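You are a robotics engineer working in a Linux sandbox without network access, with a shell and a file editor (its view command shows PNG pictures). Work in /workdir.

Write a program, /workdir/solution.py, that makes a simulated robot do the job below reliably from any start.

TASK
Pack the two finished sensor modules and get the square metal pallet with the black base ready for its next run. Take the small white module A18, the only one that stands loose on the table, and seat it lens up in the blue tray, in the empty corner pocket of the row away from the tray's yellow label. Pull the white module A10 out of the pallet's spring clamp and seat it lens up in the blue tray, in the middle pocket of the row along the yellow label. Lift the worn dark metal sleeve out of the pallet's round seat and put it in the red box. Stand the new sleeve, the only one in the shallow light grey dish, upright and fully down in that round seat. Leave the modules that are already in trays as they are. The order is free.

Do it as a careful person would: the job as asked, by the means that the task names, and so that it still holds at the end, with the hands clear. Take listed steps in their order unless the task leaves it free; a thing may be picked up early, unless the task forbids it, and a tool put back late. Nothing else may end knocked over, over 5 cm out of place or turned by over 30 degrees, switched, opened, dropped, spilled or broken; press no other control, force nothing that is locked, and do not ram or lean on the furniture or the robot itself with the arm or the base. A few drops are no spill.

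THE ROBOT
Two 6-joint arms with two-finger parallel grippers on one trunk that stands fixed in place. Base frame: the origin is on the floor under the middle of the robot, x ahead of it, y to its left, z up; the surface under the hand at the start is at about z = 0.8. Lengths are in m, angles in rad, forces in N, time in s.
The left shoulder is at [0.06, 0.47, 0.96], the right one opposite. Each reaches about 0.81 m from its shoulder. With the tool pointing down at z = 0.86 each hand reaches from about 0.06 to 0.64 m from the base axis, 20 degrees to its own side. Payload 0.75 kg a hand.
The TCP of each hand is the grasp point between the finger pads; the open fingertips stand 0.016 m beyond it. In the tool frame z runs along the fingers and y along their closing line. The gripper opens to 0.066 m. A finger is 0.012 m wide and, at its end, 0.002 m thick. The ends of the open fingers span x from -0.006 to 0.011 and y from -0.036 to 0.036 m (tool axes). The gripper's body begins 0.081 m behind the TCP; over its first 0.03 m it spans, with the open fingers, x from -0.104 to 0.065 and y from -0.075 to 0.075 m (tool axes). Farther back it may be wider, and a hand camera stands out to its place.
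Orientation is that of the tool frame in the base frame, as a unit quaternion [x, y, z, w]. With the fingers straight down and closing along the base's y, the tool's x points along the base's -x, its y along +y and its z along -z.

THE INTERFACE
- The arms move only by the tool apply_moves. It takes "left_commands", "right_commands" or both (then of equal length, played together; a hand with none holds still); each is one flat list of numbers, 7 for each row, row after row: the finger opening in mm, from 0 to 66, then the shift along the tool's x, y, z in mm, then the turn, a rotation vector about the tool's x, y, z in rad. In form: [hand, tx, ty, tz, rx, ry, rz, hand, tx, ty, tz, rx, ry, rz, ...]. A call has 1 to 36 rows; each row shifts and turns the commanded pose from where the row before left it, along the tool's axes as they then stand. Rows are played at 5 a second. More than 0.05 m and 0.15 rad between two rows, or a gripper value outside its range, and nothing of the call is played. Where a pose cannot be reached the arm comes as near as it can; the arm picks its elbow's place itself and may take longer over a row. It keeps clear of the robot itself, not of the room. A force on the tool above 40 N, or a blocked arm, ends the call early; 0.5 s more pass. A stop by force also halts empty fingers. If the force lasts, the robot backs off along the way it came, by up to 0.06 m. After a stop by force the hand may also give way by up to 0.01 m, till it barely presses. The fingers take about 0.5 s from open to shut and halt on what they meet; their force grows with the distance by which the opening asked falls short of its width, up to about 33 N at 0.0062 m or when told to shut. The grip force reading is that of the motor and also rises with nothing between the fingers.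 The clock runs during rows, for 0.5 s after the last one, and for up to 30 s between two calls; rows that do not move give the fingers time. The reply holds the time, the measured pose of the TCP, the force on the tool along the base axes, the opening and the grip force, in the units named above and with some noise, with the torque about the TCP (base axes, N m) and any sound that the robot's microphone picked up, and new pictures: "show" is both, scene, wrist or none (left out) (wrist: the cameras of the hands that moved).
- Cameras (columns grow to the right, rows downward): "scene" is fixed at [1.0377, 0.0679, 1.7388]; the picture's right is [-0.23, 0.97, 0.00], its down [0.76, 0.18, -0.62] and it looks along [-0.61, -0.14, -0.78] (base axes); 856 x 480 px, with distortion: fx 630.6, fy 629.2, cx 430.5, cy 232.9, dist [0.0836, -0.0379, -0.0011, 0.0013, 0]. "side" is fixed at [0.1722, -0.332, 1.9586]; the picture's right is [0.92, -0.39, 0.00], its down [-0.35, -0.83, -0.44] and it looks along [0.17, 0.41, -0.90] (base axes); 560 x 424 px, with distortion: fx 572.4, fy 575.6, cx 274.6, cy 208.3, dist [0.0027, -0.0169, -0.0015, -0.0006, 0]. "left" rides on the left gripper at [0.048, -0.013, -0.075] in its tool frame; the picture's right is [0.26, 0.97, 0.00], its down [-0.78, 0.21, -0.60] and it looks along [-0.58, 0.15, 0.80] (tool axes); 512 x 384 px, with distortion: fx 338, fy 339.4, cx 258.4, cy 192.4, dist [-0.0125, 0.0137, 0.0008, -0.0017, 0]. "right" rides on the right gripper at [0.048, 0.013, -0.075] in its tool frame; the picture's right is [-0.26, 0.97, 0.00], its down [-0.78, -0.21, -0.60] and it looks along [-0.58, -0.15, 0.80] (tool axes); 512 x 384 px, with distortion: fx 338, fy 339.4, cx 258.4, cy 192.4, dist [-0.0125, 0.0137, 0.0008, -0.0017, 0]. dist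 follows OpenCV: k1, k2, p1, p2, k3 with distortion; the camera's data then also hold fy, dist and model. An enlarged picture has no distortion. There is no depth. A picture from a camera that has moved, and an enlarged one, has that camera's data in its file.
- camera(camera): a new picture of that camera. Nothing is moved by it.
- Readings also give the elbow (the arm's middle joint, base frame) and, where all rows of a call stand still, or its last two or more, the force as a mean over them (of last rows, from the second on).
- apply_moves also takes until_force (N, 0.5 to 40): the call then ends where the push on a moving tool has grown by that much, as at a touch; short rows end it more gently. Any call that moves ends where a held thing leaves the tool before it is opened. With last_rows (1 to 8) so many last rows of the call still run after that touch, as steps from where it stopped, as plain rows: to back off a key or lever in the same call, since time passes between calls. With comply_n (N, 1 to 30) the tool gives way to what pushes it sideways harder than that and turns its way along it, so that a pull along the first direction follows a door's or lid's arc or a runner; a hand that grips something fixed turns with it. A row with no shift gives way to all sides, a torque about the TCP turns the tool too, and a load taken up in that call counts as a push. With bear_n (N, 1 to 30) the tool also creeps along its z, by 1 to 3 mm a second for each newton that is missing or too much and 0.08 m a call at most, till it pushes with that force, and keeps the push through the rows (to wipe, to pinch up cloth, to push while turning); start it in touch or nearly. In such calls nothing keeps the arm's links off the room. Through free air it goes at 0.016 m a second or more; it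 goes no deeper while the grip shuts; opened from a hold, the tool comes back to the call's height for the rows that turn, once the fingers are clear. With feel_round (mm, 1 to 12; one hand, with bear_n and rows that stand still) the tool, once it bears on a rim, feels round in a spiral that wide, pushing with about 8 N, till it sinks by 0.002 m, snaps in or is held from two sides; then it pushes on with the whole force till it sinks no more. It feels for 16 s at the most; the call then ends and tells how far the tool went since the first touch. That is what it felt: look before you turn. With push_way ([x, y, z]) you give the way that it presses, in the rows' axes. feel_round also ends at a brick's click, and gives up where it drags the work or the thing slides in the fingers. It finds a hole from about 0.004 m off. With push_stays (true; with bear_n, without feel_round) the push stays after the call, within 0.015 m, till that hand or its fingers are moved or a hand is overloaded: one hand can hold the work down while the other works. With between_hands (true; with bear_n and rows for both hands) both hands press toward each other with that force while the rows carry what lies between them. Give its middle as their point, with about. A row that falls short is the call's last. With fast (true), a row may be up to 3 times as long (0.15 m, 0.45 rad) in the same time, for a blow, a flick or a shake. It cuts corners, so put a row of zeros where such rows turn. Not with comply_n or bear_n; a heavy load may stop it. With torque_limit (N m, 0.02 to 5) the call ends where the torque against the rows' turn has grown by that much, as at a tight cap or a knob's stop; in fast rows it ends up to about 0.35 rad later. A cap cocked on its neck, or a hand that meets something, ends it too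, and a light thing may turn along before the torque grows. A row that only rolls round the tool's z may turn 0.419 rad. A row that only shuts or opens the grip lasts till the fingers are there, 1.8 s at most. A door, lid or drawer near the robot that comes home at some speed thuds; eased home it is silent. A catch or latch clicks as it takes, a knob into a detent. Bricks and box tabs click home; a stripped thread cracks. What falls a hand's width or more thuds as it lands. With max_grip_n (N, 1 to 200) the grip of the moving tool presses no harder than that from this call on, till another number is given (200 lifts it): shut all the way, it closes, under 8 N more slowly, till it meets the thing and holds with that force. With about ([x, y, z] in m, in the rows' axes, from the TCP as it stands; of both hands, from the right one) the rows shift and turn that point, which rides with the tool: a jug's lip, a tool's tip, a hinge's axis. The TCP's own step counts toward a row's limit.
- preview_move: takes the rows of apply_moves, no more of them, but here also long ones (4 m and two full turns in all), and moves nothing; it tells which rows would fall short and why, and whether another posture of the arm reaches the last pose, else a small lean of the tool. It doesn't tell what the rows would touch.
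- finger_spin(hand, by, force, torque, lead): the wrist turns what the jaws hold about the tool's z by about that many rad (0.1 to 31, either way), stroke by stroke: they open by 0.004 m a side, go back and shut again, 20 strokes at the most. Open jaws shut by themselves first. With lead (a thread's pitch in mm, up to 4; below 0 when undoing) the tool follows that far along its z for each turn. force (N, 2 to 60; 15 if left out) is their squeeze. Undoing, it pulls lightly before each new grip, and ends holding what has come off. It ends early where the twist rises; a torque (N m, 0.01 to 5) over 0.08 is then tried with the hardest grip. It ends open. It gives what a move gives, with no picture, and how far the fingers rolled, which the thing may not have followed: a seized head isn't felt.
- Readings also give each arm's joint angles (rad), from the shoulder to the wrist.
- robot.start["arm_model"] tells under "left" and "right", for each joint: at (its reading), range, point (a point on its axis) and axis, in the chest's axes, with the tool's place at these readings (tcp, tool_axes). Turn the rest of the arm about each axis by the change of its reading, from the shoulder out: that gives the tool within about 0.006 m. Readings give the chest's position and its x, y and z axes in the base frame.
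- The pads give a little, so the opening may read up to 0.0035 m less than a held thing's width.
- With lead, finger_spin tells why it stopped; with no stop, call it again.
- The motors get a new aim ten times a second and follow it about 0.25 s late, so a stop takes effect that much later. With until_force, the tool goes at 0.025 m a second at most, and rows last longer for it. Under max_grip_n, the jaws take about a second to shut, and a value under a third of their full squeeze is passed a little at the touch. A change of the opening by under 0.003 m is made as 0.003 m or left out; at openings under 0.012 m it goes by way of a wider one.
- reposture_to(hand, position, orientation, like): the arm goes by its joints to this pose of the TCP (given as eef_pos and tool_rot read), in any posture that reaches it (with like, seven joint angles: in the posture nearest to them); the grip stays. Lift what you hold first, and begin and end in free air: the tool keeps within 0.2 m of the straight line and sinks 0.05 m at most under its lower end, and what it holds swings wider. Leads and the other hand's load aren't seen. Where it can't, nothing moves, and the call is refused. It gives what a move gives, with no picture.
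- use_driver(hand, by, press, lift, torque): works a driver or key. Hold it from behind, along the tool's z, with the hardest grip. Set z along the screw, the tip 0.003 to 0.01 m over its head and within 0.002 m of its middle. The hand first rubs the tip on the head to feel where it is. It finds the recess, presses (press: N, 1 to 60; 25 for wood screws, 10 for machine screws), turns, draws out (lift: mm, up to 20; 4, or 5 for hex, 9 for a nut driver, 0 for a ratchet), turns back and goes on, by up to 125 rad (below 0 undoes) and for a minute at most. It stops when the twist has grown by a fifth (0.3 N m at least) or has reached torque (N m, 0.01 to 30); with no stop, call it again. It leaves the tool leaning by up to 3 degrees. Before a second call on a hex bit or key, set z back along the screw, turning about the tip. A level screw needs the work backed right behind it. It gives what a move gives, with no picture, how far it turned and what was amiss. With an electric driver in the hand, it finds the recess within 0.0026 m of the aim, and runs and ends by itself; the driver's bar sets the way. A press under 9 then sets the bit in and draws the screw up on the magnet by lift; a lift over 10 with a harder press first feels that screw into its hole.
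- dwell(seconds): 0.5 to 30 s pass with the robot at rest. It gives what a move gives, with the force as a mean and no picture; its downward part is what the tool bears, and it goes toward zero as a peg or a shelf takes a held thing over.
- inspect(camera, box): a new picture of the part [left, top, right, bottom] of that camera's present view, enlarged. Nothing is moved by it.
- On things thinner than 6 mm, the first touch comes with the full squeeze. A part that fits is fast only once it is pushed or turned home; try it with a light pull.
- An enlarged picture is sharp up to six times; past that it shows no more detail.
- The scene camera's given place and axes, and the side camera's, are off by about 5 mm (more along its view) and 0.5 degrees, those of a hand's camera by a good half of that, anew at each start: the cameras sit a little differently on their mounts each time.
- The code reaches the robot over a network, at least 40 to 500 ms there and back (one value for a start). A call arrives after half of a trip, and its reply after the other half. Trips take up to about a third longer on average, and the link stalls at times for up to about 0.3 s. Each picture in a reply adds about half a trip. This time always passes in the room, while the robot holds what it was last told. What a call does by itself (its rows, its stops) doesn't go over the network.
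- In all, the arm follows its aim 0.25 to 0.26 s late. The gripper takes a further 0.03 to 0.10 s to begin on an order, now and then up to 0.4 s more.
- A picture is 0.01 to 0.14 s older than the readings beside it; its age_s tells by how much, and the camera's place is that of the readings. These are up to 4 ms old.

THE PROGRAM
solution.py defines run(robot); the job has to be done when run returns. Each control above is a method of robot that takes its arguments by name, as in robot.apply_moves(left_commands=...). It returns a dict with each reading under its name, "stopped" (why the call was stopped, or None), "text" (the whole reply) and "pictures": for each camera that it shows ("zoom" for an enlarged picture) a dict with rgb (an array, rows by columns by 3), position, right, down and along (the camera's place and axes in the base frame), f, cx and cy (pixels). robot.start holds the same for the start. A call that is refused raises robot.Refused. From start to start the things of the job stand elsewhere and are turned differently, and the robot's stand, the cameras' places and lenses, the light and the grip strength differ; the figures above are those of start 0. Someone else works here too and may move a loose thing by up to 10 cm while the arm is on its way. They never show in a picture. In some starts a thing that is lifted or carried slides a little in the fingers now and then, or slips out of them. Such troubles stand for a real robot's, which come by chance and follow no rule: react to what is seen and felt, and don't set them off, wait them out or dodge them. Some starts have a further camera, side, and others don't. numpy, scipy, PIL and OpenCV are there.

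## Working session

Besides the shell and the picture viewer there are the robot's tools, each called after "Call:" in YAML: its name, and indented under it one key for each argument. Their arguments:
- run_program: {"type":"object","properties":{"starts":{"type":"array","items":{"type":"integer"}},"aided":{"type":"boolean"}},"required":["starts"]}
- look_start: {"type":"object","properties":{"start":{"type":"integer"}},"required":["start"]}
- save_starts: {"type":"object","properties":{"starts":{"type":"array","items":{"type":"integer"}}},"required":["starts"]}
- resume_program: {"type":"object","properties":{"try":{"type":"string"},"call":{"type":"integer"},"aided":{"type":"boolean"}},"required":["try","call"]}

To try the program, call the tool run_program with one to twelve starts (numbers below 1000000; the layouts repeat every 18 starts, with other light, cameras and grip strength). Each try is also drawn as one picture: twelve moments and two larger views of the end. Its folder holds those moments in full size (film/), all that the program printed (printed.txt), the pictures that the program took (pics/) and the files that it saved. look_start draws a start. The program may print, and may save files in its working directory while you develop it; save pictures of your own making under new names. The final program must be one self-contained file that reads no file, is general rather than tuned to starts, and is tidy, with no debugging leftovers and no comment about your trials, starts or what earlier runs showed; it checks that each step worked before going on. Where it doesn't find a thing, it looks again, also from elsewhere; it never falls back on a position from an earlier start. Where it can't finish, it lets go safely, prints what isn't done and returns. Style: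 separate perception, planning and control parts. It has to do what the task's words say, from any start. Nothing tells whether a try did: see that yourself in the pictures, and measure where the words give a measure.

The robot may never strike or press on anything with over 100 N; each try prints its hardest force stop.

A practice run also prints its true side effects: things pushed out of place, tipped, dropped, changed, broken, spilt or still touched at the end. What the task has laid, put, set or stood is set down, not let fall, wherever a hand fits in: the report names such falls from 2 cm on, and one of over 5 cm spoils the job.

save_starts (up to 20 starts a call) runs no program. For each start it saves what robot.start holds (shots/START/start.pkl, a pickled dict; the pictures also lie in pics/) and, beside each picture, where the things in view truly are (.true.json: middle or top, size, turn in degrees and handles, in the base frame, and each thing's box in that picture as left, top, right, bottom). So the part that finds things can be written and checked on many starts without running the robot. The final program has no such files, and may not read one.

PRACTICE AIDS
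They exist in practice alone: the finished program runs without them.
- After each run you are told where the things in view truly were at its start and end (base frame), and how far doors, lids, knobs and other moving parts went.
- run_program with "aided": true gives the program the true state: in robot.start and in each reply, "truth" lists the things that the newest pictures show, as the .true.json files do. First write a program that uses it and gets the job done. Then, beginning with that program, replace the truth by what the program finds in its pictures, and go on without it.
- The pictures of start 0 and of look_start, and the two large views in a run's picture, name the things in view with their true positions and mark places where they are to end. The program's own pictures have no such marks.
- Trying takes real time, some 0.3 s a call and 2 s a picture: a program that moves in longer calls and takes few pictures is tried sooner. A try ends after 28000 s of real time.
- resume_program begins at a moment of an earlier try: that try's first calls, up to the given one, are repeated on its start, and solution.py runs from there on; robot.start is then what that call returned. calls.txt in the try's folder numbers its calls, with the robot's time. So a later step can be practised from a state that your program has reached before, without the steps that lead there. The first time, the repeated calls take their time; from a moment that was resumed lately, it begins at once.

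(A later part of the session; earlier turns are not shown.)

```bash
cd /workdir; cat src/p5_world.py src/p7_control.py
```

```text
class Belief:
    """A Kalman filter over named poses and vectors.

    `ties` are dicts {name: matrix}, which give some error as a sum over the errors of the named values.
    """

    def __init__(self):
        self.values, self.spans, self.covariance = {}, {}, np.zeros((0, 0))

    def __getitem__(self, name):
        return self.values[name]

    def _matrix(self, ties, rows):
        H = np.zeros((rows, len(self.covariance)))
        for name, matrix in ties.items():
            H[:, self.spans[name]] = matrix
        return H

    def set(self, name, value, covariance, ties=None):
        size = len(covariance)
        if name not in self.spans:
            self.spans[name] = slice(len(self.covariance), len(self.covariance) + size)
            self.covariance = np.pad(self.covariance, (0, size))
        span, H = self.spans[name], self._matrix(ties or {}, size)
        shared = H @ self.covariance
        self.covariance[span], self.covariance[:, span] = shared, shared.T
        self.covariance[span, span] = shared @ H.T + covariance
        self.values[name] = value

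    def loosen(self, covariance, effects):
        """Allows for an unseen change, which moves each named value by its matrix in `effects`."""
        G = self._matrix({name: matrix.T for name, matrix in effects.items()}, len(covariance)).T
        self.covariance += G @ covariance @ G.T

    def covariance_of(self, ties):
        H = self._matrix(ties, 6)
        return H @ self.covariance @ H.T

    def learn(self, ties, before, step, after):
        """Takes in that the tied error, so far of covariance `before`, is `step` with covariance `after`."""
        gain = self.covariance @ self._matrix(ties, 6).T @ np.linalg.inv(before)
        self.covariance -= gain @ (before - after) @ gain.T
        self.covariance = (self.covariance + self.covariance.T) / 2
        change = gain @ step
        for name, value in self.values.items():
            part = change[self.spans[name]]
            self.values[name] = value @ twist(part) if value.ndim == 2 else value + part


def resting(T, shift, turn, sink=0.2 * MM, lean=0.15 * DEG):
    """Covariance, in a thing's axes, of its pose on a level surface."""
    A = adjoint(pose(rotation=T[:3, :3].T))
    return A @ spread((shift, shift, sink), (lean, lean, turn)) @ A.T


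class Hand:
    """What is known of one arm: its last reading, its camera's mount and what it holds."""

    def __init__(self, side, start):
        self.side = side
        self.joints, self.opening = read_joints(side, start), start[side + "_opening"]
        self.mount = self.given_mount = inverse(forward(side, self.joints)) @ View(start["pictures"][side]).pose
        self.mount_score = 0.2
        self.held, self.hold, self.sight = None, None, None
        self.palm = palm_solids(side)


class World:
    """Where the things and the hands truly are, as far as the pictures tell.

    The error of each arm is modelled as six joint offsets and a shift of its shoulder.
    """

    SEEN, CLEAR = 0.2, 0.3
    ARM_ERROR = np.diag(np.r_[np.array([1.0, 1.0, 1.5, 3.0, 3.0, 3.0]) * DEG, np.full(3, 4 * MM)] ** 2)

    def __init__(self, start):
        self.belief = Belief()
        self.kinds, self.hosts, self.lost, self.clutter = {}, {}, {}, Clutter()
        self.hands = {side: Hand(side, start) for side in SIDES}
        self.given = {name: View(start["pictures"][name]).pose for name in ("scene", "side")
                      if name in start["pictures"]}
        for side in SIDES:
            self.belief.set(side, np.zeros(9), self.ARM_ERROR)
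        for name, T in self.given.items():
            self.belief.set(name, T, spread((5 * MM, 5 * MM, 8 * MM), 0.5 * DEG))
        for side in SIDES:
            self.calibrate(View(start["pictures"][side], side))

    def __getitem__(self, name):
        hand = self.holder(name)
        return self.tool(hand.side) @ hand.hold if hand else self.belief[name]

    def __contains__(self, name):
        return name in self.kinds

    # ---- the arms

    def frames(self, side, q=None):
        """True poses of upper arm, forearm and tool at these readings."""
        error = self.belief[side]
        return pose(error[6:]) @ links(side, (self.hands[side].joints if q is None else q) + error[:6])

    def tool(self, side, q=None):
        return self.frames(side, q)[2]

    def joints_for(self, side, T):
        """The readings at which the tool truly has these poses."""
        error = self.belief[side]
        return joints_for(side, pose(-error[6:]) @ T) - error[:6]

    def take_reading(self, reply):
        for side, hand in self.hands.items():
            joints = read_joints(side, reply)
            way = np.abs(joints - hand.joints)
            if way.max() > 0.002:
                drift = np.r_[0.0008 + 0.01 * way + 0.003 * way[:5].max(), np.full(3, 0.0002 + 0.002 * way.max())]
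                self.belief.loosen(np.diag(drift ** 2), {side: np.eye(9)})
            hand.joints, hand.opening = joints, reply[side + "_opening"]

    def arm_solids(self, side):
        hand, (upper, fore, tool) = self.hands[side], self.frames(side)
        return [solid.moved(tool) for solid in hand.palm + finger_solids(hand.opening)] + [
            Solid.box((-35, 85), (-50, 50), (-60, 330)).moved(upper),
            Solid.box((-30, 30), (-45, 45), (-30, 320)).moved(fore)]

    # ---- the things

    def holder(self, name):
        return next((hand for hand in self.hands.values() if hand.held == name), None)

    def lying_about(self):
        return [name for name in self.kinds if not self.holder(name)]

    def hulls(self, but=None):
        return [solid.moved(self[name]) for name in self.lying_about() if name != but
                for solid in self.kinds[name].hull]

    def enter(self, name, kind, T, covariance, host=None):
        """Notes a thing; one that rests on a host shares the host's error."""
        ties = {host: adjoint(inverse(T) @ self[host])} if host else None
        self.kinds[name], self.hosts[name] = kind, host
        self.belief.set(name, T, covariance, ties)
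        for guest, (guest_kind, stance) in self.lost.pop(name, {}).items():
            self.enter(guest, guest_kind, T @ stance, resting(stance, 1.5 * MM, 3 * DEG), name)

    def guests(self, host):
        return [name for name in self.lying_about() if self.hosts[name] == host]

    def unsettle(self, name, shift, turn):
        """Allows for a thing having slid and turned on its ground, with all that rests on it."""
        effects = {other: adjoint(inverse(self[other]) @ self[name]) for other in [name] + self.guests(name)}
        self.belief.loosen(resting(self[name], shift, turn), effects)

    def lose(self, name):
        """Takes a thing off the map, with what rests on it; its last pose is kept."""
        self.belief.values[name] = self[name]
        self.lost[name] = {guest: (self.kinds.pop(guest), inverse(self[name]) @ self[guest])
                           for guest in self.guests(name)}
        self.kinds.pop(name)
        for hand in self.hands.values():
            if hand.held == name:
                hand.held = self.hosts[name] = None

    # ---- the cameras

    def view(self, camera, picture):
        view = View(picture, camera)
        self.aim(view)
        return view

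    def aim(self, view, but=None):
        """Gives the view its camera's pose as now believed, and the bodies in its way."""
        hand = self.hands.get(view.camera)
        if hand:
            tool = self.tool(hand.side)
            view.pose = tool @ hand.mount
            view.screens = [solid.moved(tool) for solid in finger_solids(hand.opening)]
        else:
            view.pose = self.belief[view.camera]
            view.screens = [solid for side in SIDES for solid in self.arm_solids(side)]
        for name, kind in self.kinds.items():
            if name != but:
                view.screens += [solid.moved(self[name]) for solid in kind.shape.solids]

    def camera_ties(self, camera, T, q=None):
        """How the camera's error seems to move a thing at T."""
        if camera in self.given:
            return {camera: -adjoint(inverse(T) @ self.belief[camera])}
        q = self.hands[camera].joints if q is None else q
        tool = self.tool(camera, q)
        J = np.c_[jacobian(camera, q + self.belief[camera][:6]), np.vstack([tool[:3, :3].T, np.zeros((3, 3))])]
        return {camera: -adjoint(inverse(T) @ tool) @ J}

    def try_pose(self, view, kind, T, covariance, ties=None):
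        """Fits a thing that may be at T, without believing it yet."""
        ties = {**self.camera_ties(view.camera, T), **(ties or {})}
        blur = spread(0.15 * MM + 0.002 * kind.radius, (1 * MM / kind.radius + 0.01) * 0.1)
        prior = Fit(T, self.belief.covariance_of(ties) + covariance + blur)
        return prior, locate(view, kind.shape, prior), ties

    def observe(self, view, name, least=SEEN, within=np.inf):
        """Looks for a known thing near its believed pose, and learns from it; whether it is seen."""
        self.aim(view, but=name)
        prior, fit, ties = self.try_pose(view, self.kinds[name], self[name], 0, {name: np.eye(6)})
        if not self.kinds[name].period:
            fit.pose = fit.pose @ standing(0, 0, -difference(prior.pose, fit.pose)[5], 0)
        step = difference(prior.pose, fit.pose)
        if fit.score < least or fit.count < 25 or np.linalg.norm(step[:3]) > within:
            return False
        self.belief.learn(ties, prior.covariance, step, fit.covariance)
        seen = inverse(view.pose) @ fit.pose
        self.aim(view, but=name)
        if np.linalg.norm(step[:3]) > 4 * MM:
            rest = difference(inverse(view.pose) @ self[name], seen)
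            self.belief.learn(ties, prior.covariance, rest, prior.covariance)
        return True

    def observe_widely(self, view, name):
        """Looks farther out for a thing, as if it had been nudged or the arm's error had changed."""
        kept = self.belief.covariance.copy()
        self.belief.loosen(self.ARM_ERROR / 12, {view.camera: np.eye(9)})
        self.unsettle(name, 4 * MM, 6 * DEG)
        seen = self.observe(view, name, least=self.CLEAR, within=0.015)
        if not seen:
            self.belief.covariance = kept
        return seen

    def doubt(self, side, q, name):
        """How far off a thing may be from where the hand, at these joint readings, would expect it."""
        ties = {**self.camera_ties(side, self[name], q), name: np.eye(6)}
        return math.sqrt(np.linalg.eigvalsh(self.belief.covariance_of(ties)[:3, :3]).max())

    def in_sight(self, view, name):
        """The share of a thing's edges that the view should show."""
        self.aim(view, but=name)
        return Outline(view, self.kinds[name].shape, self[name], most=100).share

    def calibrate(self, view):
        """Finds how the camera sits on its hand, from the outlines of the empty fingers."""
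        hand = self.hands[view.camera]
        view.pose, view.screens = hand.given_mount, []
        A = adjoint(view.pose)
        fit = locate(view, finger_shape(hand.opening), Fit(np.eye(4), A @ spread(3 * MM, 0.3 * DEG) @ A.T))
        if fit.score > hand.mount_score:
            hand.mount, hand.mount_score = inverse(fit.pose) @ view.pose, fit.score
        self.aim(view)
        return fit

    def take_hold(self, view, name):
        """Notes that the hand has closed on a thing, and how that looks from its camera."""
        hand = self.hands[view.camera]
        self.aim(view, but=name)
        hand.sight = as_seen(view, self.kinds[name].shape, self[name])
        hand.held, hand.hold = name, inverse(self.tool(hand.side)) @ self[name]

    def let_go(self, view, host, level):
        """Notes how a thing has settled as the fingers opened: upright on a level, or otherwise."""
        hand = self.hands[view.camera]
        name, T = hand.held, self[hand.held]
        self.aim(view, but=name)
        upright = standing(*T[:2, 3], yaw_of(T), level)
        settled = locate(view, hand.sight, Fit(upright, resting(upright, MM, 2 * DEG, 0.6 * MM, 0.7 * DEG)))
        askew = locate(view, hand.sight, Fit(T, spread(2.5 * MM, 7 * DEG)))
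        hand.held = None
        if settled.evidence > askew.evidence - 0.15:
            T = standing(*settled.pose[:2, 3], yaw_of(settled.pose), level)
            self.enter(name, self.kinds[name], T, resting(T, 0.7 * MM, DEG), host)
        else:
            self.enter(name, self.kinds[name], askew.pose, spread(MM, 3 * DEG), host)

    def observe_held(self, view):
        """Follows the held thing if it has slid or swung between the fingers; the fit that is believed."""
        hand = self.hands[view.camera]
        self.aim(view, but=hand.held)
        A = adjoint(inverse(hand.hold) @ pose(TIP))
        still, slid = (locate(view, hand.sight, Fit(self[hand.held], A @ spread(shift, turn) @ A.T)) for shift, turn in (
            (0.15 * MM, 0.3 * DEG), (np.array([3, 0.3, 3]) * MM, np.array([1, 8, 1]) * DEG)))
        if slid.evidence < max(still.evidence + 0.15, 0.3) or still.evidence > 0.5:
            return still
        hand.hold = inverse(self.tool(hand.side)) @ slid.pose
        return slid


# ======================================================================== control

class Play:
    """Learns how far short of their commands the soft joints of an arm come to rest.

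    A Kalman filter over: the error of the commanded pose as it is kept track of (6), the sag of each
    joint (6), its friction against the way it went (6), and how the shoulder's two grow with the reach.
    """

    def __init__(self, side):
        self.side = side
        self.state = np.r_[np.zeros(6), (0, -5, -1, 0, 0, 0), (1.5, 17, 6, 1.5, 2.5, 2), -20, 25] * 1e-3
        self.covariance = np.diag(np.r_[np.zeros(6), (1, 6, 4, 1.5, 3, 1.5), (0.7, 4, 2, 0.7, 1, 1), 25, 20] * 1e-3) ** 2

    def lose_track(self, q, shift, turn):
        A = adjoint(forward(self.side, q))
        self.covariance[:6], self.covariance[:, :6] = 0, 0
        self.covariance[:6, :6] = A @ spread(shift, turn) @ A.T

    def _terms(self, q, ways):
        reach = np.linalg.norm((apply(forward(self.side, q), -HAND * EZ) - SHOULDER[self.side])[:2])
        return np.c_[np.eye(6), np.diag(ways), np.outer(np.eye(6)[1], (reach - 0.4) * np.array([1, ways[1]]))]

    def command_for(self, q, ways):
        return q + self._terms(q, ways) @ self.state[6:]

    def learn(self, q, miss, ways, travel):
        """Takes in how far the joints missed; gives the correction of the commanded pose."""
        drift = (0.15 + min(travel, 1)) * np.array([0.5, 2.5, 1.5, 0.5, 1, 0.5]) * 1e-3
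        self.covariance += np.diag(np.r_[np.zeros(6), drift, drift, 0, 0] ** 2)
        to_joints = np.linalg.inv(jacobian(self.side, q))
        H = np.c_[-to_joints @ adjoint(inverse(forward(self.side, q))), self._terms(q, ways)]
        noise = to_joints @ spread(0.4 * MM, 0.003) @ to_joints.T
        moving = np.array([0.7, 2, 1.5, 1, 1, 1]) * 1e-3 * (1 + 3 * min(travel, 0.7))
        noise += np.diag(np.where(ways, moving, self.state[12:18] + 0.002) ** 2)
        gain = self.covariance @ H.T @ np.linalg.inv(H @ self.covariance @ H.T + noise)
        self.covariance -= gain @ H @ self.covariance
        self.state += gain @ miss
        self.state[12:18] = np.maximum(self.state[12:18], 0)
        correction, self.state[:6] = twist(self.state[:6]), 0
        return correction


class Arm:
    """Drives one arm to wanted joint readings."""

    WIDEST, MOST_ROWS = 0.066, 36

    def __init__(self, robot, world, side):
        self.robot, self.world, self.side, self.hand = robot, world, side, world.hands[side]
        self.command, self.opening = self.hand.joints.copy(), self.WIDEST
        self.play = Play(side)
        self.play.lose_track(self.command, 8 * MM, 0.025)

    def _rows(self, commands):
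        """Rows that lead through these joint commands, each with the command that it ends on."""
        rows, last = [], self.command
        for command in commands:
            whole = difference(forward(self.side, last), forward(self.side, command))
            count = 1 + int(max(np.linalg.norm(whole[:3]) / 0.045, np.linalg.norm(whole[3:]) / 0.135))
            stops = np.linspace(last, command, count + 1)
            poses = forward(self.side, stops)
            for A, B, stop in zip(poses, poses[1:], stops[1:]):
                step = difference(A, B)
                rows.append(([self.opening / MM, *(step[:3] / MM), *step[3:]], stop))
            last = command
        return rows

    def _play(self, commands, show):
        rows = self._rows(commands)
        while rows:
            batch, rows = rows[:self.MOST_ROWS], rows[self.MOST_ROWS:]
            numbers = [float(number) for row, _ in batch for number in row]
            try:
                reply = self.robot.apply_moves(**{self.side + "_commands": numbers},
                                               show="wrist" if show and not rows else "none")
            except self.robot.Refused as refusal:
                raise Trouble(f"a move was refused ({refusal})") from refusal
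            self.world.take_reading(reply)
            self.command = batch[-1][1]
            if reply["stopped"] or "out of reach" in reply["text"]:
                self.command = self.hand.joints.copy()
                self.play.lose_track(self.command, 5 * MM, 0.015)
                raise Trouble(f"the {self.side} arm did not get there ({reply['stopped'] or 'out of reach'})")
        return self.world.view(self.side, reply["pictures"][self.side]) if show else None

    def follow(self, path, show=True, free=True):
        """Goes through the joint readings of the path, a row for each; gives the hand's view at the end."""
        start = last = self.hand.joints
        commands, ways = [], np.zeros(6)
        for q in path:
            moved = np.abs(q - last) > 0.0008
            ways, last = np.where(moved, np.sign(q - last), ways), np.where(moved, q, last)
            commands.append(self.play.command_for(last, ways))
        view = self._play(commands + commands[-1:] * 5 + [self.play.command_for(last, 0.3 * ways)], show)
        if free:
            correction = self.play.learn(last, last - self.hand.joints, ways, np.abs(last - start).max())
            self.command = joints_for(self.side, correction @ forward(self.side, self.command))
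        return view

    def glide(self, *poses, pace=10 * MM, show=True, free=True):
        """Takes the tool along straight lines to where it truly is at these poses."""
        path = []
        for start, end in zip((self.world.tool(self.side),) + poses, poses):
            step = difference(start, end)
            count = 1 + int(max(np.linalg.norm(step[:3]) / pace, np.linalg.norm(step[3:]) / 0.06))
            shares = np.sin(np.arange(1, count + 1) / count * math.pi / 2)
            path += [start @ twist(share * step) for share in shares] + [end] * 2 * (end is not poses[-1])
        path = self.world.joints_for(self.side, np.array(path))
        if not within_limits(path).all():
            raise Trouble(f"the {self.side} arm cannot reach that far")
        return self.follow(path, show, free)

    def travel(self, corners, show=True):
        """Goes by straight stretches of its joints, easing in and out of each."""
        path = []
        for a, b in zip(corners, corners[1:]):
            tips = forward(self.side, np.linspace(a, b, 6))[:, :3, 3]
            length = np.linalg.norm(np.diff(tips, axis=0), axis=1).sum()
            count = 2 + int(max(length / 0.025, np.linalg.norm(b - a) / 0.09))
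            shares = np.arange(1, count + 1) / count
            path.extend(a + np.outer(shares - 0.1 * np.sin(2 * math.pi * shares), b - a))
        return self.follow(path, show)

    def grip(self, opening, show=False):
        self.opening = min(opening, self.WIDEST)
        return self._play([self.command] * 2, show)


class Scout:
    """Takes pictures, and finds the things in them."""

    AREA = (0.2, 0.78), (-0.5, 0.58)
    LARGE = {"pallet": PALLET, "tray": TRAY, "box": BOX, "dish": DISH, "post": POST}

    def __init__(self, robot, world):
        self.robot, self.world = robot, world

    def look(self, camera):
        return self.world.view(camera, self.robot.camera(camera=camera)["pictures"][camera])

    def close_up(self, view, points):
        """An enlarged picture of the part of a view that holds the points; None if it does not hold them."""
        pixels, depth = view.project(points)
        middle = (pixels.min(axis=0) + pixels.max(axis=0)) / 2
        if depth.min() < 0.02 or not view.inside(middle, -10):
            return None
        size = view.size * np.clip(((np.ptp(pixels, axis=0) + 24) / view.size).max(), 1 / 6, 1)
        corner = np.clip(middle - size / 2, 0, view.size - size)
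        reply = self.robot.inspect(camera=view.camera, box=[int(n) for n in (*corner, *(corner + size))])
        return self.world.view(view.camera, reply["pictures"]["zoom"])

    def study(self, view, but=None):
        """Learns from the large things that a view shows well."""
        world = self.world
        shares = {name: world.in_sight(view, name) for name in self.LARGE if name in world and name != but}
        for name in sorted(shares, key=shares.get, reverse=True):
            if shares[name] > 0.35:
                world.unsettle(name, 0.5 * MM, 0.3 * DEG)
                world.observe(view, name, least=World.CLEAR)

    def find_large(self, view, name):
        world, kind = self.world, self.LARGE[name]
        area = [(at - 0.12, at + 0.12) for at in world[name][:2, 3]] if name in world.lost else self.AREA
        world.aim(view)
        for fit in search(view, kind, *area)[:4]:
            if fit.evidence < 0.1 or not has_colours(view, kind.shape, fit.pose):
                continue
            T = standing(*fit.pose[:2, 3], yaw_of(fit.pose))
            close = self.close_up(view, apply(T, kind.sought.corners)) or view
            _, seen, _ = world.try_pose(close, kind, T, resting(T, 4 * MM, 4 * DEG))
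            if seen.evidence > kind.proof:
                world.enter(name, kind, T, resting(T, 0.015, 5 * DEG))
                world.observe(close, name, least=0.1)
                return True
        return False

    def find_small(self, view, name, kind, around, reach, host=None, level=0.0):
        """Looks closely for a module or a sleeve that stands within reach of a point."""
        world = self.world
        corners = around * (1, 1, 0) + np.array(list(itertools.product(*[(-reach - 0.02, reach + 0.02)] * 2,
                                                                       (TABLE + level, TABLE + level + 0.03))))
        close = self.close_up(view, corners)
        if close is None:
            return False
        world.aim(close, but=name)
        spans = [(middle - reach, middle + reach) for middle in around[:2]]
        fits = search(close, kind, *spans, stances=[pose(level * EZ)], count=6)
        if not fits or fits[0].evidence < kind.proof:
            return False
        T = standing(*fits[0].pose[:2, 3], yaw_of(fits[0].pose), TABLE + level)
        world.enter(name, kind, T, resting(T, 0.01, 5 * DEG), host)
        world.observe(close, name)
        return True

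    def find_loose_module(self, view, name, area=AREA):
        self.world.aim(view, but=name)
        spots, strengths = dark_spots(view, *area)
        if not len(spots):
            return False
        bare = bare_around(view, bare_table(view), spots)
        for index in np.argsort(-np.minimum(strengths, 0.6) * bare ** 2)[:10]:
            if bare[index] > 0.4 and self.find_small(view, name, MODULE, np.append(spots[index], 0), 0.018):
                return True
        return False

    def find_in_pockets(self, view):
        """Which of the tray's pockets the view shows filled (True) or empty (False)."""
        world, found = self.world, {}
        close = self.close_up(view, apply(world["tray"], TRAY.corners))
        if close is None or not world.observe(close, "tray", least=0.25):
            return found
        for pocket, stance in POCKETS.items():
            world.aim(close, but=pocket)
            poses = [world["tray"] @ stance @ standing(0, 0, turn, 0) for turn in (0, math.pi)]
            fit = max((locate(close, MODULE.shape, Fit(T, resting(T, MM, 2 * DEG))) for T in poses),
                      key=lambda fit: fit.evidence)
            if fit.share > 0.5 and fit.count > 60:
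                found[pocket] = fit.score > 0.25
                if found[pocket]:
                    T = min(poses, key=lambda T: np.linalg.norm(difference(T, fit.pose)))
                    world.enter(pocket, MODULE, T, resting(T, MM, 2 * DEG), "tray")
        return found
```

```bash
cd /workdir; cat src/p6_planning.py
```

```text
# ======================================================================== planning

class Trouble(Exception):
    """A step did not come out as it should."""


class Lost(Trouble):
    """A thing is not where it was."""

    def __init__(self, name):
        super().__init__(f"{name} is not where it was")
        self.name = name


class Place:
    """Where a thing is to stand: a pose on a host, or on the table, with a rim of some height round it."""

    def __init__(self, host, stance, rim=0.0, leeway=5 * MM):
        self.host, self.stance, self.rim, self.leeway = host, stance, rim, leeway

    def pose(self, world):
        return world[self.host] @ self.stance if self.host else self.stance

    def holds(self, world, name):
        """Whether a thing stands here, upright and fully down."""
        T = inverse(self.pose(world)) @ world[name]
        return (np.linalg.norm(T[:2, 3]) < self.leeway + 1.5 * MM and abs(T[2, 3]) < 2 * MM
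                and angle_between(T[:3, 2], EZ) < 4 * DEG)

    def turned(self, angle):
        return Place(self.host, self.stance @ standing(0, 0, angle, 0), self.rim, self.leeway)


class Aim:
    """Where to aim within a rim, given the offsets at which a thing did not go in."""

    def __init__(self, leeway, sight):
        line = np.linspace(-4 * MM, 4 * MM, 21)
        self.leeway, self.errors = leeway, np.array(list(itertools.product(line, line)))
        along = self.errors @ unit(sight[:2])
        self.odds = np.exp(-0.5 * (((self.errors ** 2).sum(axis=1) - 0.7 * along ** 2) / (0.7 * MM) ** 2))

    def _fits(self, offsets):
        excess = np.linalg.norm(offsets[..., None, :] + self.errors, axis=-1) - self.leeway
        return 1 / (1 + np.exp(excess / (0.2 * MM)))

    def best(self):
        return np.append(self.errors[(self._fits(self.errors) @ self.odds).argmax()], 0)

    def failed(self, offset):
        self.odds *= 1.02 - self._fits(offset[:2])


class Grasp:
    """An arm, the pose of its tool in a thing's frame, and the thing's width between the fingers.

    Its `roughness` is a cost, for fingers that do not lie flat on the sides of a module's body.
    """

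    def __init__(self, kind, side, T, width):
        self.kind, self.side, self.pose, self.width, self.roughness = kind, side, T, width, 0.0
        if kind is MODULE:
            turn = math.atan2(-T[0, 1], T[1, 1])
            if apply(T, TIP)[2] > 14 * MM:
                self.roughness = 3 + 3 * min(1, (wrap(2 * (turn - FLEX)) / (90 * DEG)) ** 2)
            else:
                self.roughness = (wrap(4 * turn) / (52 * DEG)) ** 2

    def turned(self, angle):
        return Grasp(self.kind, self.side, standing(0, 0, angle, 0) @ self.pose, self.width)


@functools.cache
def grasps_of(kind):
    """The ways to take a thing with the fingertips: a module by its body or, at need, by its lens tube."""
    ways = [(0, (0, 0, 10), 14.6)]
    if kind is MODULE:
        ways = [(turn * DEG + askew, (0, 0, 5.7), (34 if turn % 180 else 22) / math.cos(askew) + 10 * abs(askew))
                for turn in range(0, 360, 90) for askew in np.arange(-24, 25, 12) * DEG]
        for turn in np.arange(0, 360, 12) * DEG:
            flex = max(0, 9.5 * abs(math.sin(turn)) + 2 * abs(math.cos(turn)) - 4.8)
            middle = rot((FLEX + turn) * EZ) @ EY * math.copysign(flex / 2, -math.sin(turn))
            ways.append((FLEX + turn, middle + (LENS, 0, 19), 9.6 + flex))
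    grasps = []
    for side, (turn, lowest, width), tilt in itertools.product(SIDES, ways, np.arange(-60, 61, 5) * DEG):
        R = rot(turn * EZ) @ rot(tilt * EY) @ POINTING_DOWN
        tip = (lowest + 5 * abs(math.sin(tilt)) * EZ) * MM
        grasps.append(Grasp(kind, side, pose(tip - R @ TIP, R), width * MM))
    return grasps


def backed(T, distance):
    return T @ pose(-distance * EZ)


def surface_points(solids, spacing):
    points = []
    for solid in solids:
        for corners in solid.corners[ConvexHull(solid.corners).simplices]:
            n = math.ceil(1.5 * np.linalg.norm(corners - np.roll(corners, 1, axis=0), axis=1).max() / spacing)
            points.append(np.array([(i, j, n - i - j) for i in range(n + 1) for j in range(n + 1 - i)]) @ corners / n)
    points = np.vstack(points)
    spaced = points[np.unique(np.round(points / spacing), axis=0, return_index=True)[1]]
    return np.vstack([spaced] + [solid.corners for solid in solids])


FINGER_POINTS = np.vstack([surface_points(finger_solids(0)[:1], 4 * MM), surface_points(finger_solids(0)[1:2], 9 * MM)])
PALM_POINTS = {side: surface_points(palm_solids(side), 14 * MM) for side in SIDES}


class Room:
    """Tells how freely one arm stands among the things."""

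    def __init__(self, world, side, opening, solids, but=None, caution=1.0):
        self.world, self.side, self.solids = world, side, [PLATFORM] + solids
        self.bounds = np.array([(solid.corners.min(axis=0), solid.corners.max(axis=0)) for solid in self.solids])
        finger = FINGER_POINTS + opening / 2 * EY
        self.points = np.vstack([finger, finger * (1, -1, 1), PALM_POINTS[side]])
        hand = world.hands[side]
        if hand.held and hand.held != but:
            self.points = np.vstack([self.points, apply(hand.hold, world.kinds[hand.held].corners)])
        self.depths = np.maximum(TIP[2] - self.points[:, 2], 0)
        self.margins = np.r_[0.4 * MM + caution * 0.05 * self.depths, np.full(8, 0.06)]
        self.at_tips = np.r_[self.depths < 12 * MM, np.zeros(8, bool)]

    def slack(self, q):
        """Spare room at the fingertips and at the rest of the arm, and the room above unknown things."""
        _, fore, tool = self.world.frames(self.side, q)
        points = np.vstack([apply(tool, self.points), apply(fore, np.linspace(0, FOREARM, 8)[:, None] * EZ)])
        heights = points[:, 2] - TABLE
        distances = heights.copy()
        near = ((self.bounds[:, 0] < points.max(axis=0) + 0.1) & (self.bounds[:, 1] > points.min(axis=0) - 0.1)).all(axis=1)
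        for index in np.flatnonzero(near):
            close = points[:, 2] - self.margins < self.bounds[index, 1, 2] + 0.04
            distances[close] = np.minimum(distances[close], self.solids[index].distance(points[close]))
        distances -= self.margins
        unknown = self.world.clutter.at(self.world.clutter.heights, points)
        return (distances[self.at_tips].min(), distances[~self.at_tips].min(),
                np.where(unknown > 0, heights - unknown, 1).min())

    def hides(self, eye, point):
        return any(solid.hides(eye, point[None], 0)[0] for solid in self.solids)

    def crowding(self, q, wanted):
        """From 0, with the wanted room all round, to 1 where the arm is about to touch something."""
        tips, rest, above = self.slack(q)
        return max(0, 1 - min(tips, rest) / wanted, min(0.7, 0.6 - above / 0.025))


def in_reach(q):
    return within_limits(q, 0.08) & (q[..., 2] > STRAIGHT_ELBOW + 0.36)


def strain(q):
    """What it costs to stand with the elbow nearly straight or the wrist far turned."""
    stretch = np.maximum(0.8 + STRAIGHT_ELBOW - q[..., 2], 0)
    twisted, rolled = np.abs(q[..., 3]), np.abs(q[..., 5])
    return ((stretch / 0.18) ** 2 + 0.5 * np.maximum(twisted - 0.5, 0)
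            + 0.02 * rolled ** 2 + (np.maximum(rolled - 2.6, 0) / 0.2) ** 2)


def between(corners, step):
    """Joint angles along straight stretches between the corners, at most `step` apart."""
    return np.vstack([corners[0]] + [np.linspace(a, b, math.ceil(np.abs(b - a).max() / step + 1e-9) + 1)[1:]
                                     for a, b in zip(corners, corners[1:])])


class Planner:
    """Chooses grasps, places to put a thing down on the way, viewpoints and routes."""

    BACK, LIFT, SPREAD, DETOUR = 0.05, 0.035, 13 * MM, 6.0

    def __init__(self, world):
        self.world = world
        self.random = np.random.default_rng(0)
        self.failures = {side: [] for side in SIDES}

    def failed(self, side, T):
        """Notes that work at this tool pose went wrong, so that others are preferred from now on."""
        self.failures[side].append(T)

    def _awkwardness(self, side, T):
        """What it costs to work at tool poses of any array shape, leaving the things aside."""
        q = self.world.joints_for(side, np.stack([T, backed(T, self.BACK), shifted(T, self.LIFT * EZ)]))
        tilt = np.arccos(np.clip(-T[..., 2, 2], -1, 1))
        sight = unit(TIP - self.world.hands[side].mount[:3, 3])
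        grazing = np.arccos(np.clip(-T[..., 2, :3] @ sight, -1, 1))
        cost = ((tilt / (28 * DEG)) ** 2 + (np.maximum(grazing - 45 * DEG, 0) / (25 * DEG)) ** 2 + strain(q).max(axis=0)
                + 0.02 * (q[0, ..., 5] - self.world.hands[side].joints[5]) ** 2)
        for failure in self.failures[side]:
            D = inverse(failure) @ T
            cost += 2.5 * (np.linalg.norm(D[..., :3, 3], axis=-1) < 0.03) * (np.trace(D, axis1=-2, axis2=-1) > 3.8)
        return np.where(in_reach(q).all(axis=0) & (tilt < 63 * DEG) & (np.abs(T[..., 2, 1]) < 0.3), cost, np.inf)

    def _tightness(self, room, place, grasp):
        """What it costs to work with a grasp at a place, for the things that stand round it or hide it."""
        T = place @ grasp.pose
        poses = np.stack([T, backed(T, 0.4 * self.BACK), backed(T, self.BACK), shifted(T, self.LIFT * EZ)])
        least = np.full(3, np.inf)
        for q in self.world.joints_for(room.side, poses):
            least = np.minimum(least, room.slack(q))
            if least[1] < 0 or least[0] < -1.5 * MM:
                return np.inf
        tips, rest, above = least
        eye = apply(T, self.world.hands[room.side].mount[:3, 3])
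        return (max(-tips, 0) / MM + 3 * max(1 - rest / (9 * MM), 0) ** 2 + min(max(0.005 - above, 0) / 0.005, 5)
                + 8 * room.hides(eye, apply(place, 0.01 * EZ)))

    def _rough_grasps(self, name, room_for):
        """The easiest of the rough grasps that can take a thing from where it is."""
        T, found = self.world[name], []
        for side in SIDES:
            grasps = [grasp for grasp in grasps_of(self.world.kinds[name]) if grasp.side == side and grasp.roughness > 0.1]
            poses = np.reshape([grasp.pose for grasp in grasps], (-1, 4, 4))
            costs = self._awkwardness(side, T @ poses) + [grasp.roughness for grasp in grasps]
            easiest = (grasps[index] for index in np.argsort(costs)[:np.isfinite(costs).sum()])
            found += itertools.islice((grasp for grasp in easiest
                                       if self._tightness(room_for(side, grasp.width), T, grasp) < 8), 25)
        return found

    def _free_spots(self, name):
        """Places on the bare table, well away from the things but no nearer to its edges than they are."""
        world, clutter = self.world, self.world.clutter
        corners = {other: apply(world[other], world.kinds[other].corners) for other in world.lying_about()}
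        feet = np.vstack([points[points[:, 2] < TABLE + 0.01, :2] for points in corners.values()])
        ground = ConvexHull(np.vstack([feet, feet * (0, 1) + (feet[:, 0].min() + 0.02, 0)]))
        free = cv2.erode(np.uint8(clutter.bare), np.ones((7, 7))).astype(bool)[::3, ::3]
        spots = np.c_[clutter.places[::3, ::3][free], np.full(free.sum(), TABLE + 2 * MM)]
        spots = spots[(spots[:, :2] @ ground.equations[:, :2].T + ground.equations[:, 2]).max(axis=1) < 0]
        for other in set(corners) - {name}:
            for solid in world.kinds[other].hull:
                spots = spots[solid.moved(world[other]).distance(spots) > 0.04]
        places = [Place(None, standing(x, y)) for x, y, _ in thinned(spots, 36)] + [Place("pallet", PALLET_TOP)]
        turns = np.arange(0, 360, 30) * DEG if world.kinds[name].period else [0]
        return [place.turned(turn) for place in places for turn in turns]

    def carriage(self, name, goal):
        """The next grasp for a thing, and where to put it with that: at the goal, or where it can be taken anew."""
        plan = self._carriage(name, goal, 1.0) or self._carriage(name, goal, 0.3)
        if plan is None:
            raise Trouble(f"no way to bring {name} to its place")
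        return plan

    def _carriage(self, name, goal, caution):
        """Costs are kept by grasp, place (0: where it is, 1: the goal) and turn; tightness is added as needed."""
        world, kind = self.world, self.world.kinds[name]

        @functools.cache
        def room_for(side, width):
            return Room(world, side, width + self.SPREAD, world.hulls(name), name, caution)

        grasps = [grasp for grasp in grasps_of(kind) if grasp.roughness <= 0.1]
        holder = world.holder(name)
        if holder:
            grasps.insert(0, Grasp(kind, holder.side, inverse(holder.hold), holder.opening))
        elif kind is MODULE:
            grasps += self._rough_grasps(name, room_for)
        places = [Place(None, world[name]), goal] + self._free_spots(name)
        if kind.period:
            turns = np.array([(0, math.pi * (place is goal)) for place in places])
        else:
            turns = np.tile(np.arange(0, 360, 15) * DEG, (len(places), 1))
        poses = np.array([[place.turned(turn).pose(world) for turn in row] for place, row in zip(places, turns)])
        costs = np.full((len(grasps),) + turns.shape, np.inf)
        for grasp, row in zip(grasps, costs):
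            row[:2] = self._awkwardness(grasp.side, poses[:2] @ grasp.pose) + grasp.roughness
            if np.isfinite(row).any() or holder and grasp is grasps[0]:
                row[2:] = self._awkwardness(grasp.side, poses[2:] @ grasp.pose)
        costs[:, 1] *= 2.5 if goal.leeway < 3 * MM else 1
        checked = np.zeros(costs.shape, bool)
        if holder:
            costs[1:, 0], costs[0, 0], checked[0, 0] = np.inf, 0, True
        while True:
            best = costs.min(axis=2)
            there, onward = best[:, :1] + best, best + best[:, 1:2] + self.DETOUR
            onward[:, 1] = 0
            totals = there.min(axis=0) + onward.min(axis=0)
            stop = 1 + totals[1:].argmin()
            if not np.isfinite(totals[stop]):
                return None
            first, second = there[:, stop].argmin(), onward[:, stop].argmin()
            legs = [(first, 0), (first, stop)] + [(second, stop), (second, 1)] * int(stop > 1)
            legs = [(g, p, costs[g, p].argmin()) for g, p in legs]
            if all(checked[leg] for leg in legs):
                break
            for g, p, t in legs:
                if not checked[g, p, t]:
                    costs[g, p, t] += self._tightness(room_for(grasps[g].side, grasps[g].width), poses[p, t], grasps[g])
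                    checked[g, p, t] = True
        taken, put = turns[legs[0][1:]], turns[legs[1][1:]]
        return grasps[first].turned(taken), places[stop].turned(put - taken)

    def room(self, side):
        world = self.world
        return Room(world, side, world.hands[side].opening, world.hulls() + world.arm_solids(SIDES[side == "left"]))

    def roomiest(self, side, poses, costs, wanted):
        """The joints for the cheapest of these tool poses, counting in how crowded they are."""
        room, best = self.room(side), (np.inf, None)
        joints = self.world.joints_for(side, np.array(poses))
        costs = costs + strain(joints)
        for index in np.argsort(costs):
            if costs[index] < best[0] and in_reach(joints[index]):
                crowding = room.crowding(joints[index], wanted)
                if crowding < 1 and costs[index] + 5 * crowding < best[0]:
                    best = costs[index] + 5 * crowding, joints[index]
        if best[1] is None:
            raise Trouble(f"no free place for the {side} hand")
        return best[1]

    def standoff(self, side, T):
        """Joints for a pose near T that leaves room for what is not yet known and keeps the work in view."""
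        shifts = np.array(list(itertools.product(*[np.arange(-3, 4) * 0.012] * 2, (0, 0.012, 0.03))))
        costs = np.linalg.norm(shifts, axis=1) / 0.02 + np.maximum(-shifts @ T[:3, 0], 0) / 0.008
        return self.roomiest(side, [shifted(T, shift) for shift in shifts], costs, 0.022)

    def viewpoint(self, side, point, distance):
        """Joints at which the hand's camera has a free view of a point."""
        hand = self.world.hands[side]
        sight = hand.mount[:3, :3] @ unit([0, -0.2, 1])
        outward = unit((point - SHOULDER[side]) * (1, 1, 0))
        room = self.room(side)
        poses, costs = [], []
        for yaw, tilt, scale in itertools.product(np.arange(12) * 30 * DEG, np.arange(4) * 15 * DEG, (1, 1.3, 1.7)):
            R = rot(tilt * np.cross(outward, EZ)) @ rot(yaw * EZ) @ POINTING_DOWN
            eye = point - scale * distance * R @ sight
            if not room.hides(eye, point + 0.03 * EZ):
                poses.append(pose(eye - R @ hand.mount[:3, 3], R))
                travel = np.abs(self.world.joints_for(side, poses[-1]) - hand.joints).max()
                costs.append((angle_between(R @ sight, -EZ) / (35 * DEG)) ** 2 + 3 * (scale - 1) + 0.3 * travel)
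        if not poses:
            raise Trouble("no free view")
        return self.roomiest(side, poses, costs, 0.04)

    def _detours(self, side, start, end):
        def aside(share, up, inward):
            T = self.world.tool(side, start + share * (end - start))
            toward = unit((SHOULDER[side] - T[:3, 3]) * (1, 1, 0))
            return np.clip(self.world.joints_for(side, shifted(T, up * EZ + inward * toward)), LOWEST + 0.1, HIGHEST - 0.1)

        yield [start, end]
        for up, inward in itertools.product((0.015, 0.035, 0.06, 0.1, 0.16), (0, 0.04, 0.1, 0.18)):
            for shares in ((0.5,), (0,), (1,), (0, 1), (0.2, 0.8)):
                yield [start] + [aside(share, up, inward) for share in shares] + [end]

    def _scatter(self, start, end):
        for _ in range(150):
            sway = self.random.normal(size=(2, 6)) * (0.3, 0.3, 0.4, 0.15, 0.3, 0.3) * self.random.uniform(0.2, 1)
            yield [start, *np.clip(np.array([start, end]) + sway, LOWEST + 0.1, HIGHEST - 0.1), end]

    def route(self, side, end):
        """Corners, as joint angles, of a short way to the end that keeps clear of everything."""
        room, start = self.room(side), self.world.hands[side].joints
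        ends = [room.crowding(q, 0.025) for q in (start, end)]

        def length(corners):
            tips = self.world.tool(side, between(corners, 0.3))[:, :3, 3]
            return np.linalg.norm(np.diff(tips, axis=0), axis=1).sum() + 0.02 * np.abs(np.diff(corners, axis=0)).sum()

        best = (np.inf, None)
        for candidates in (self._detours(side, start, end), self._scatter(start, end)):
            for cost, corners in sorted(((length(corners), corners) for corners in candidates), key=lambda pair: pair[0]):
                if cost >= best[0]:
                    break
                path = between(corners, 0.04)
                for q in path[self.random.permutation(len(path))]:
                    crowding = room.crowding(q, 0.025)
                    allowed = max(0.85, *(at - 2 * np.abs(q - near).max() + 0.05 for at, near in zip(ends, (start, end))))
                    cost += np.inf if crowding > allowed else 0.12 * crowding ** 2
                    if cost >= best[0]:
                        break
                else:
                    best = cost, corners
            if best[1] is not None:
                return best[1]
        raise Trouble(f"no free way for the {side} arm")
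```

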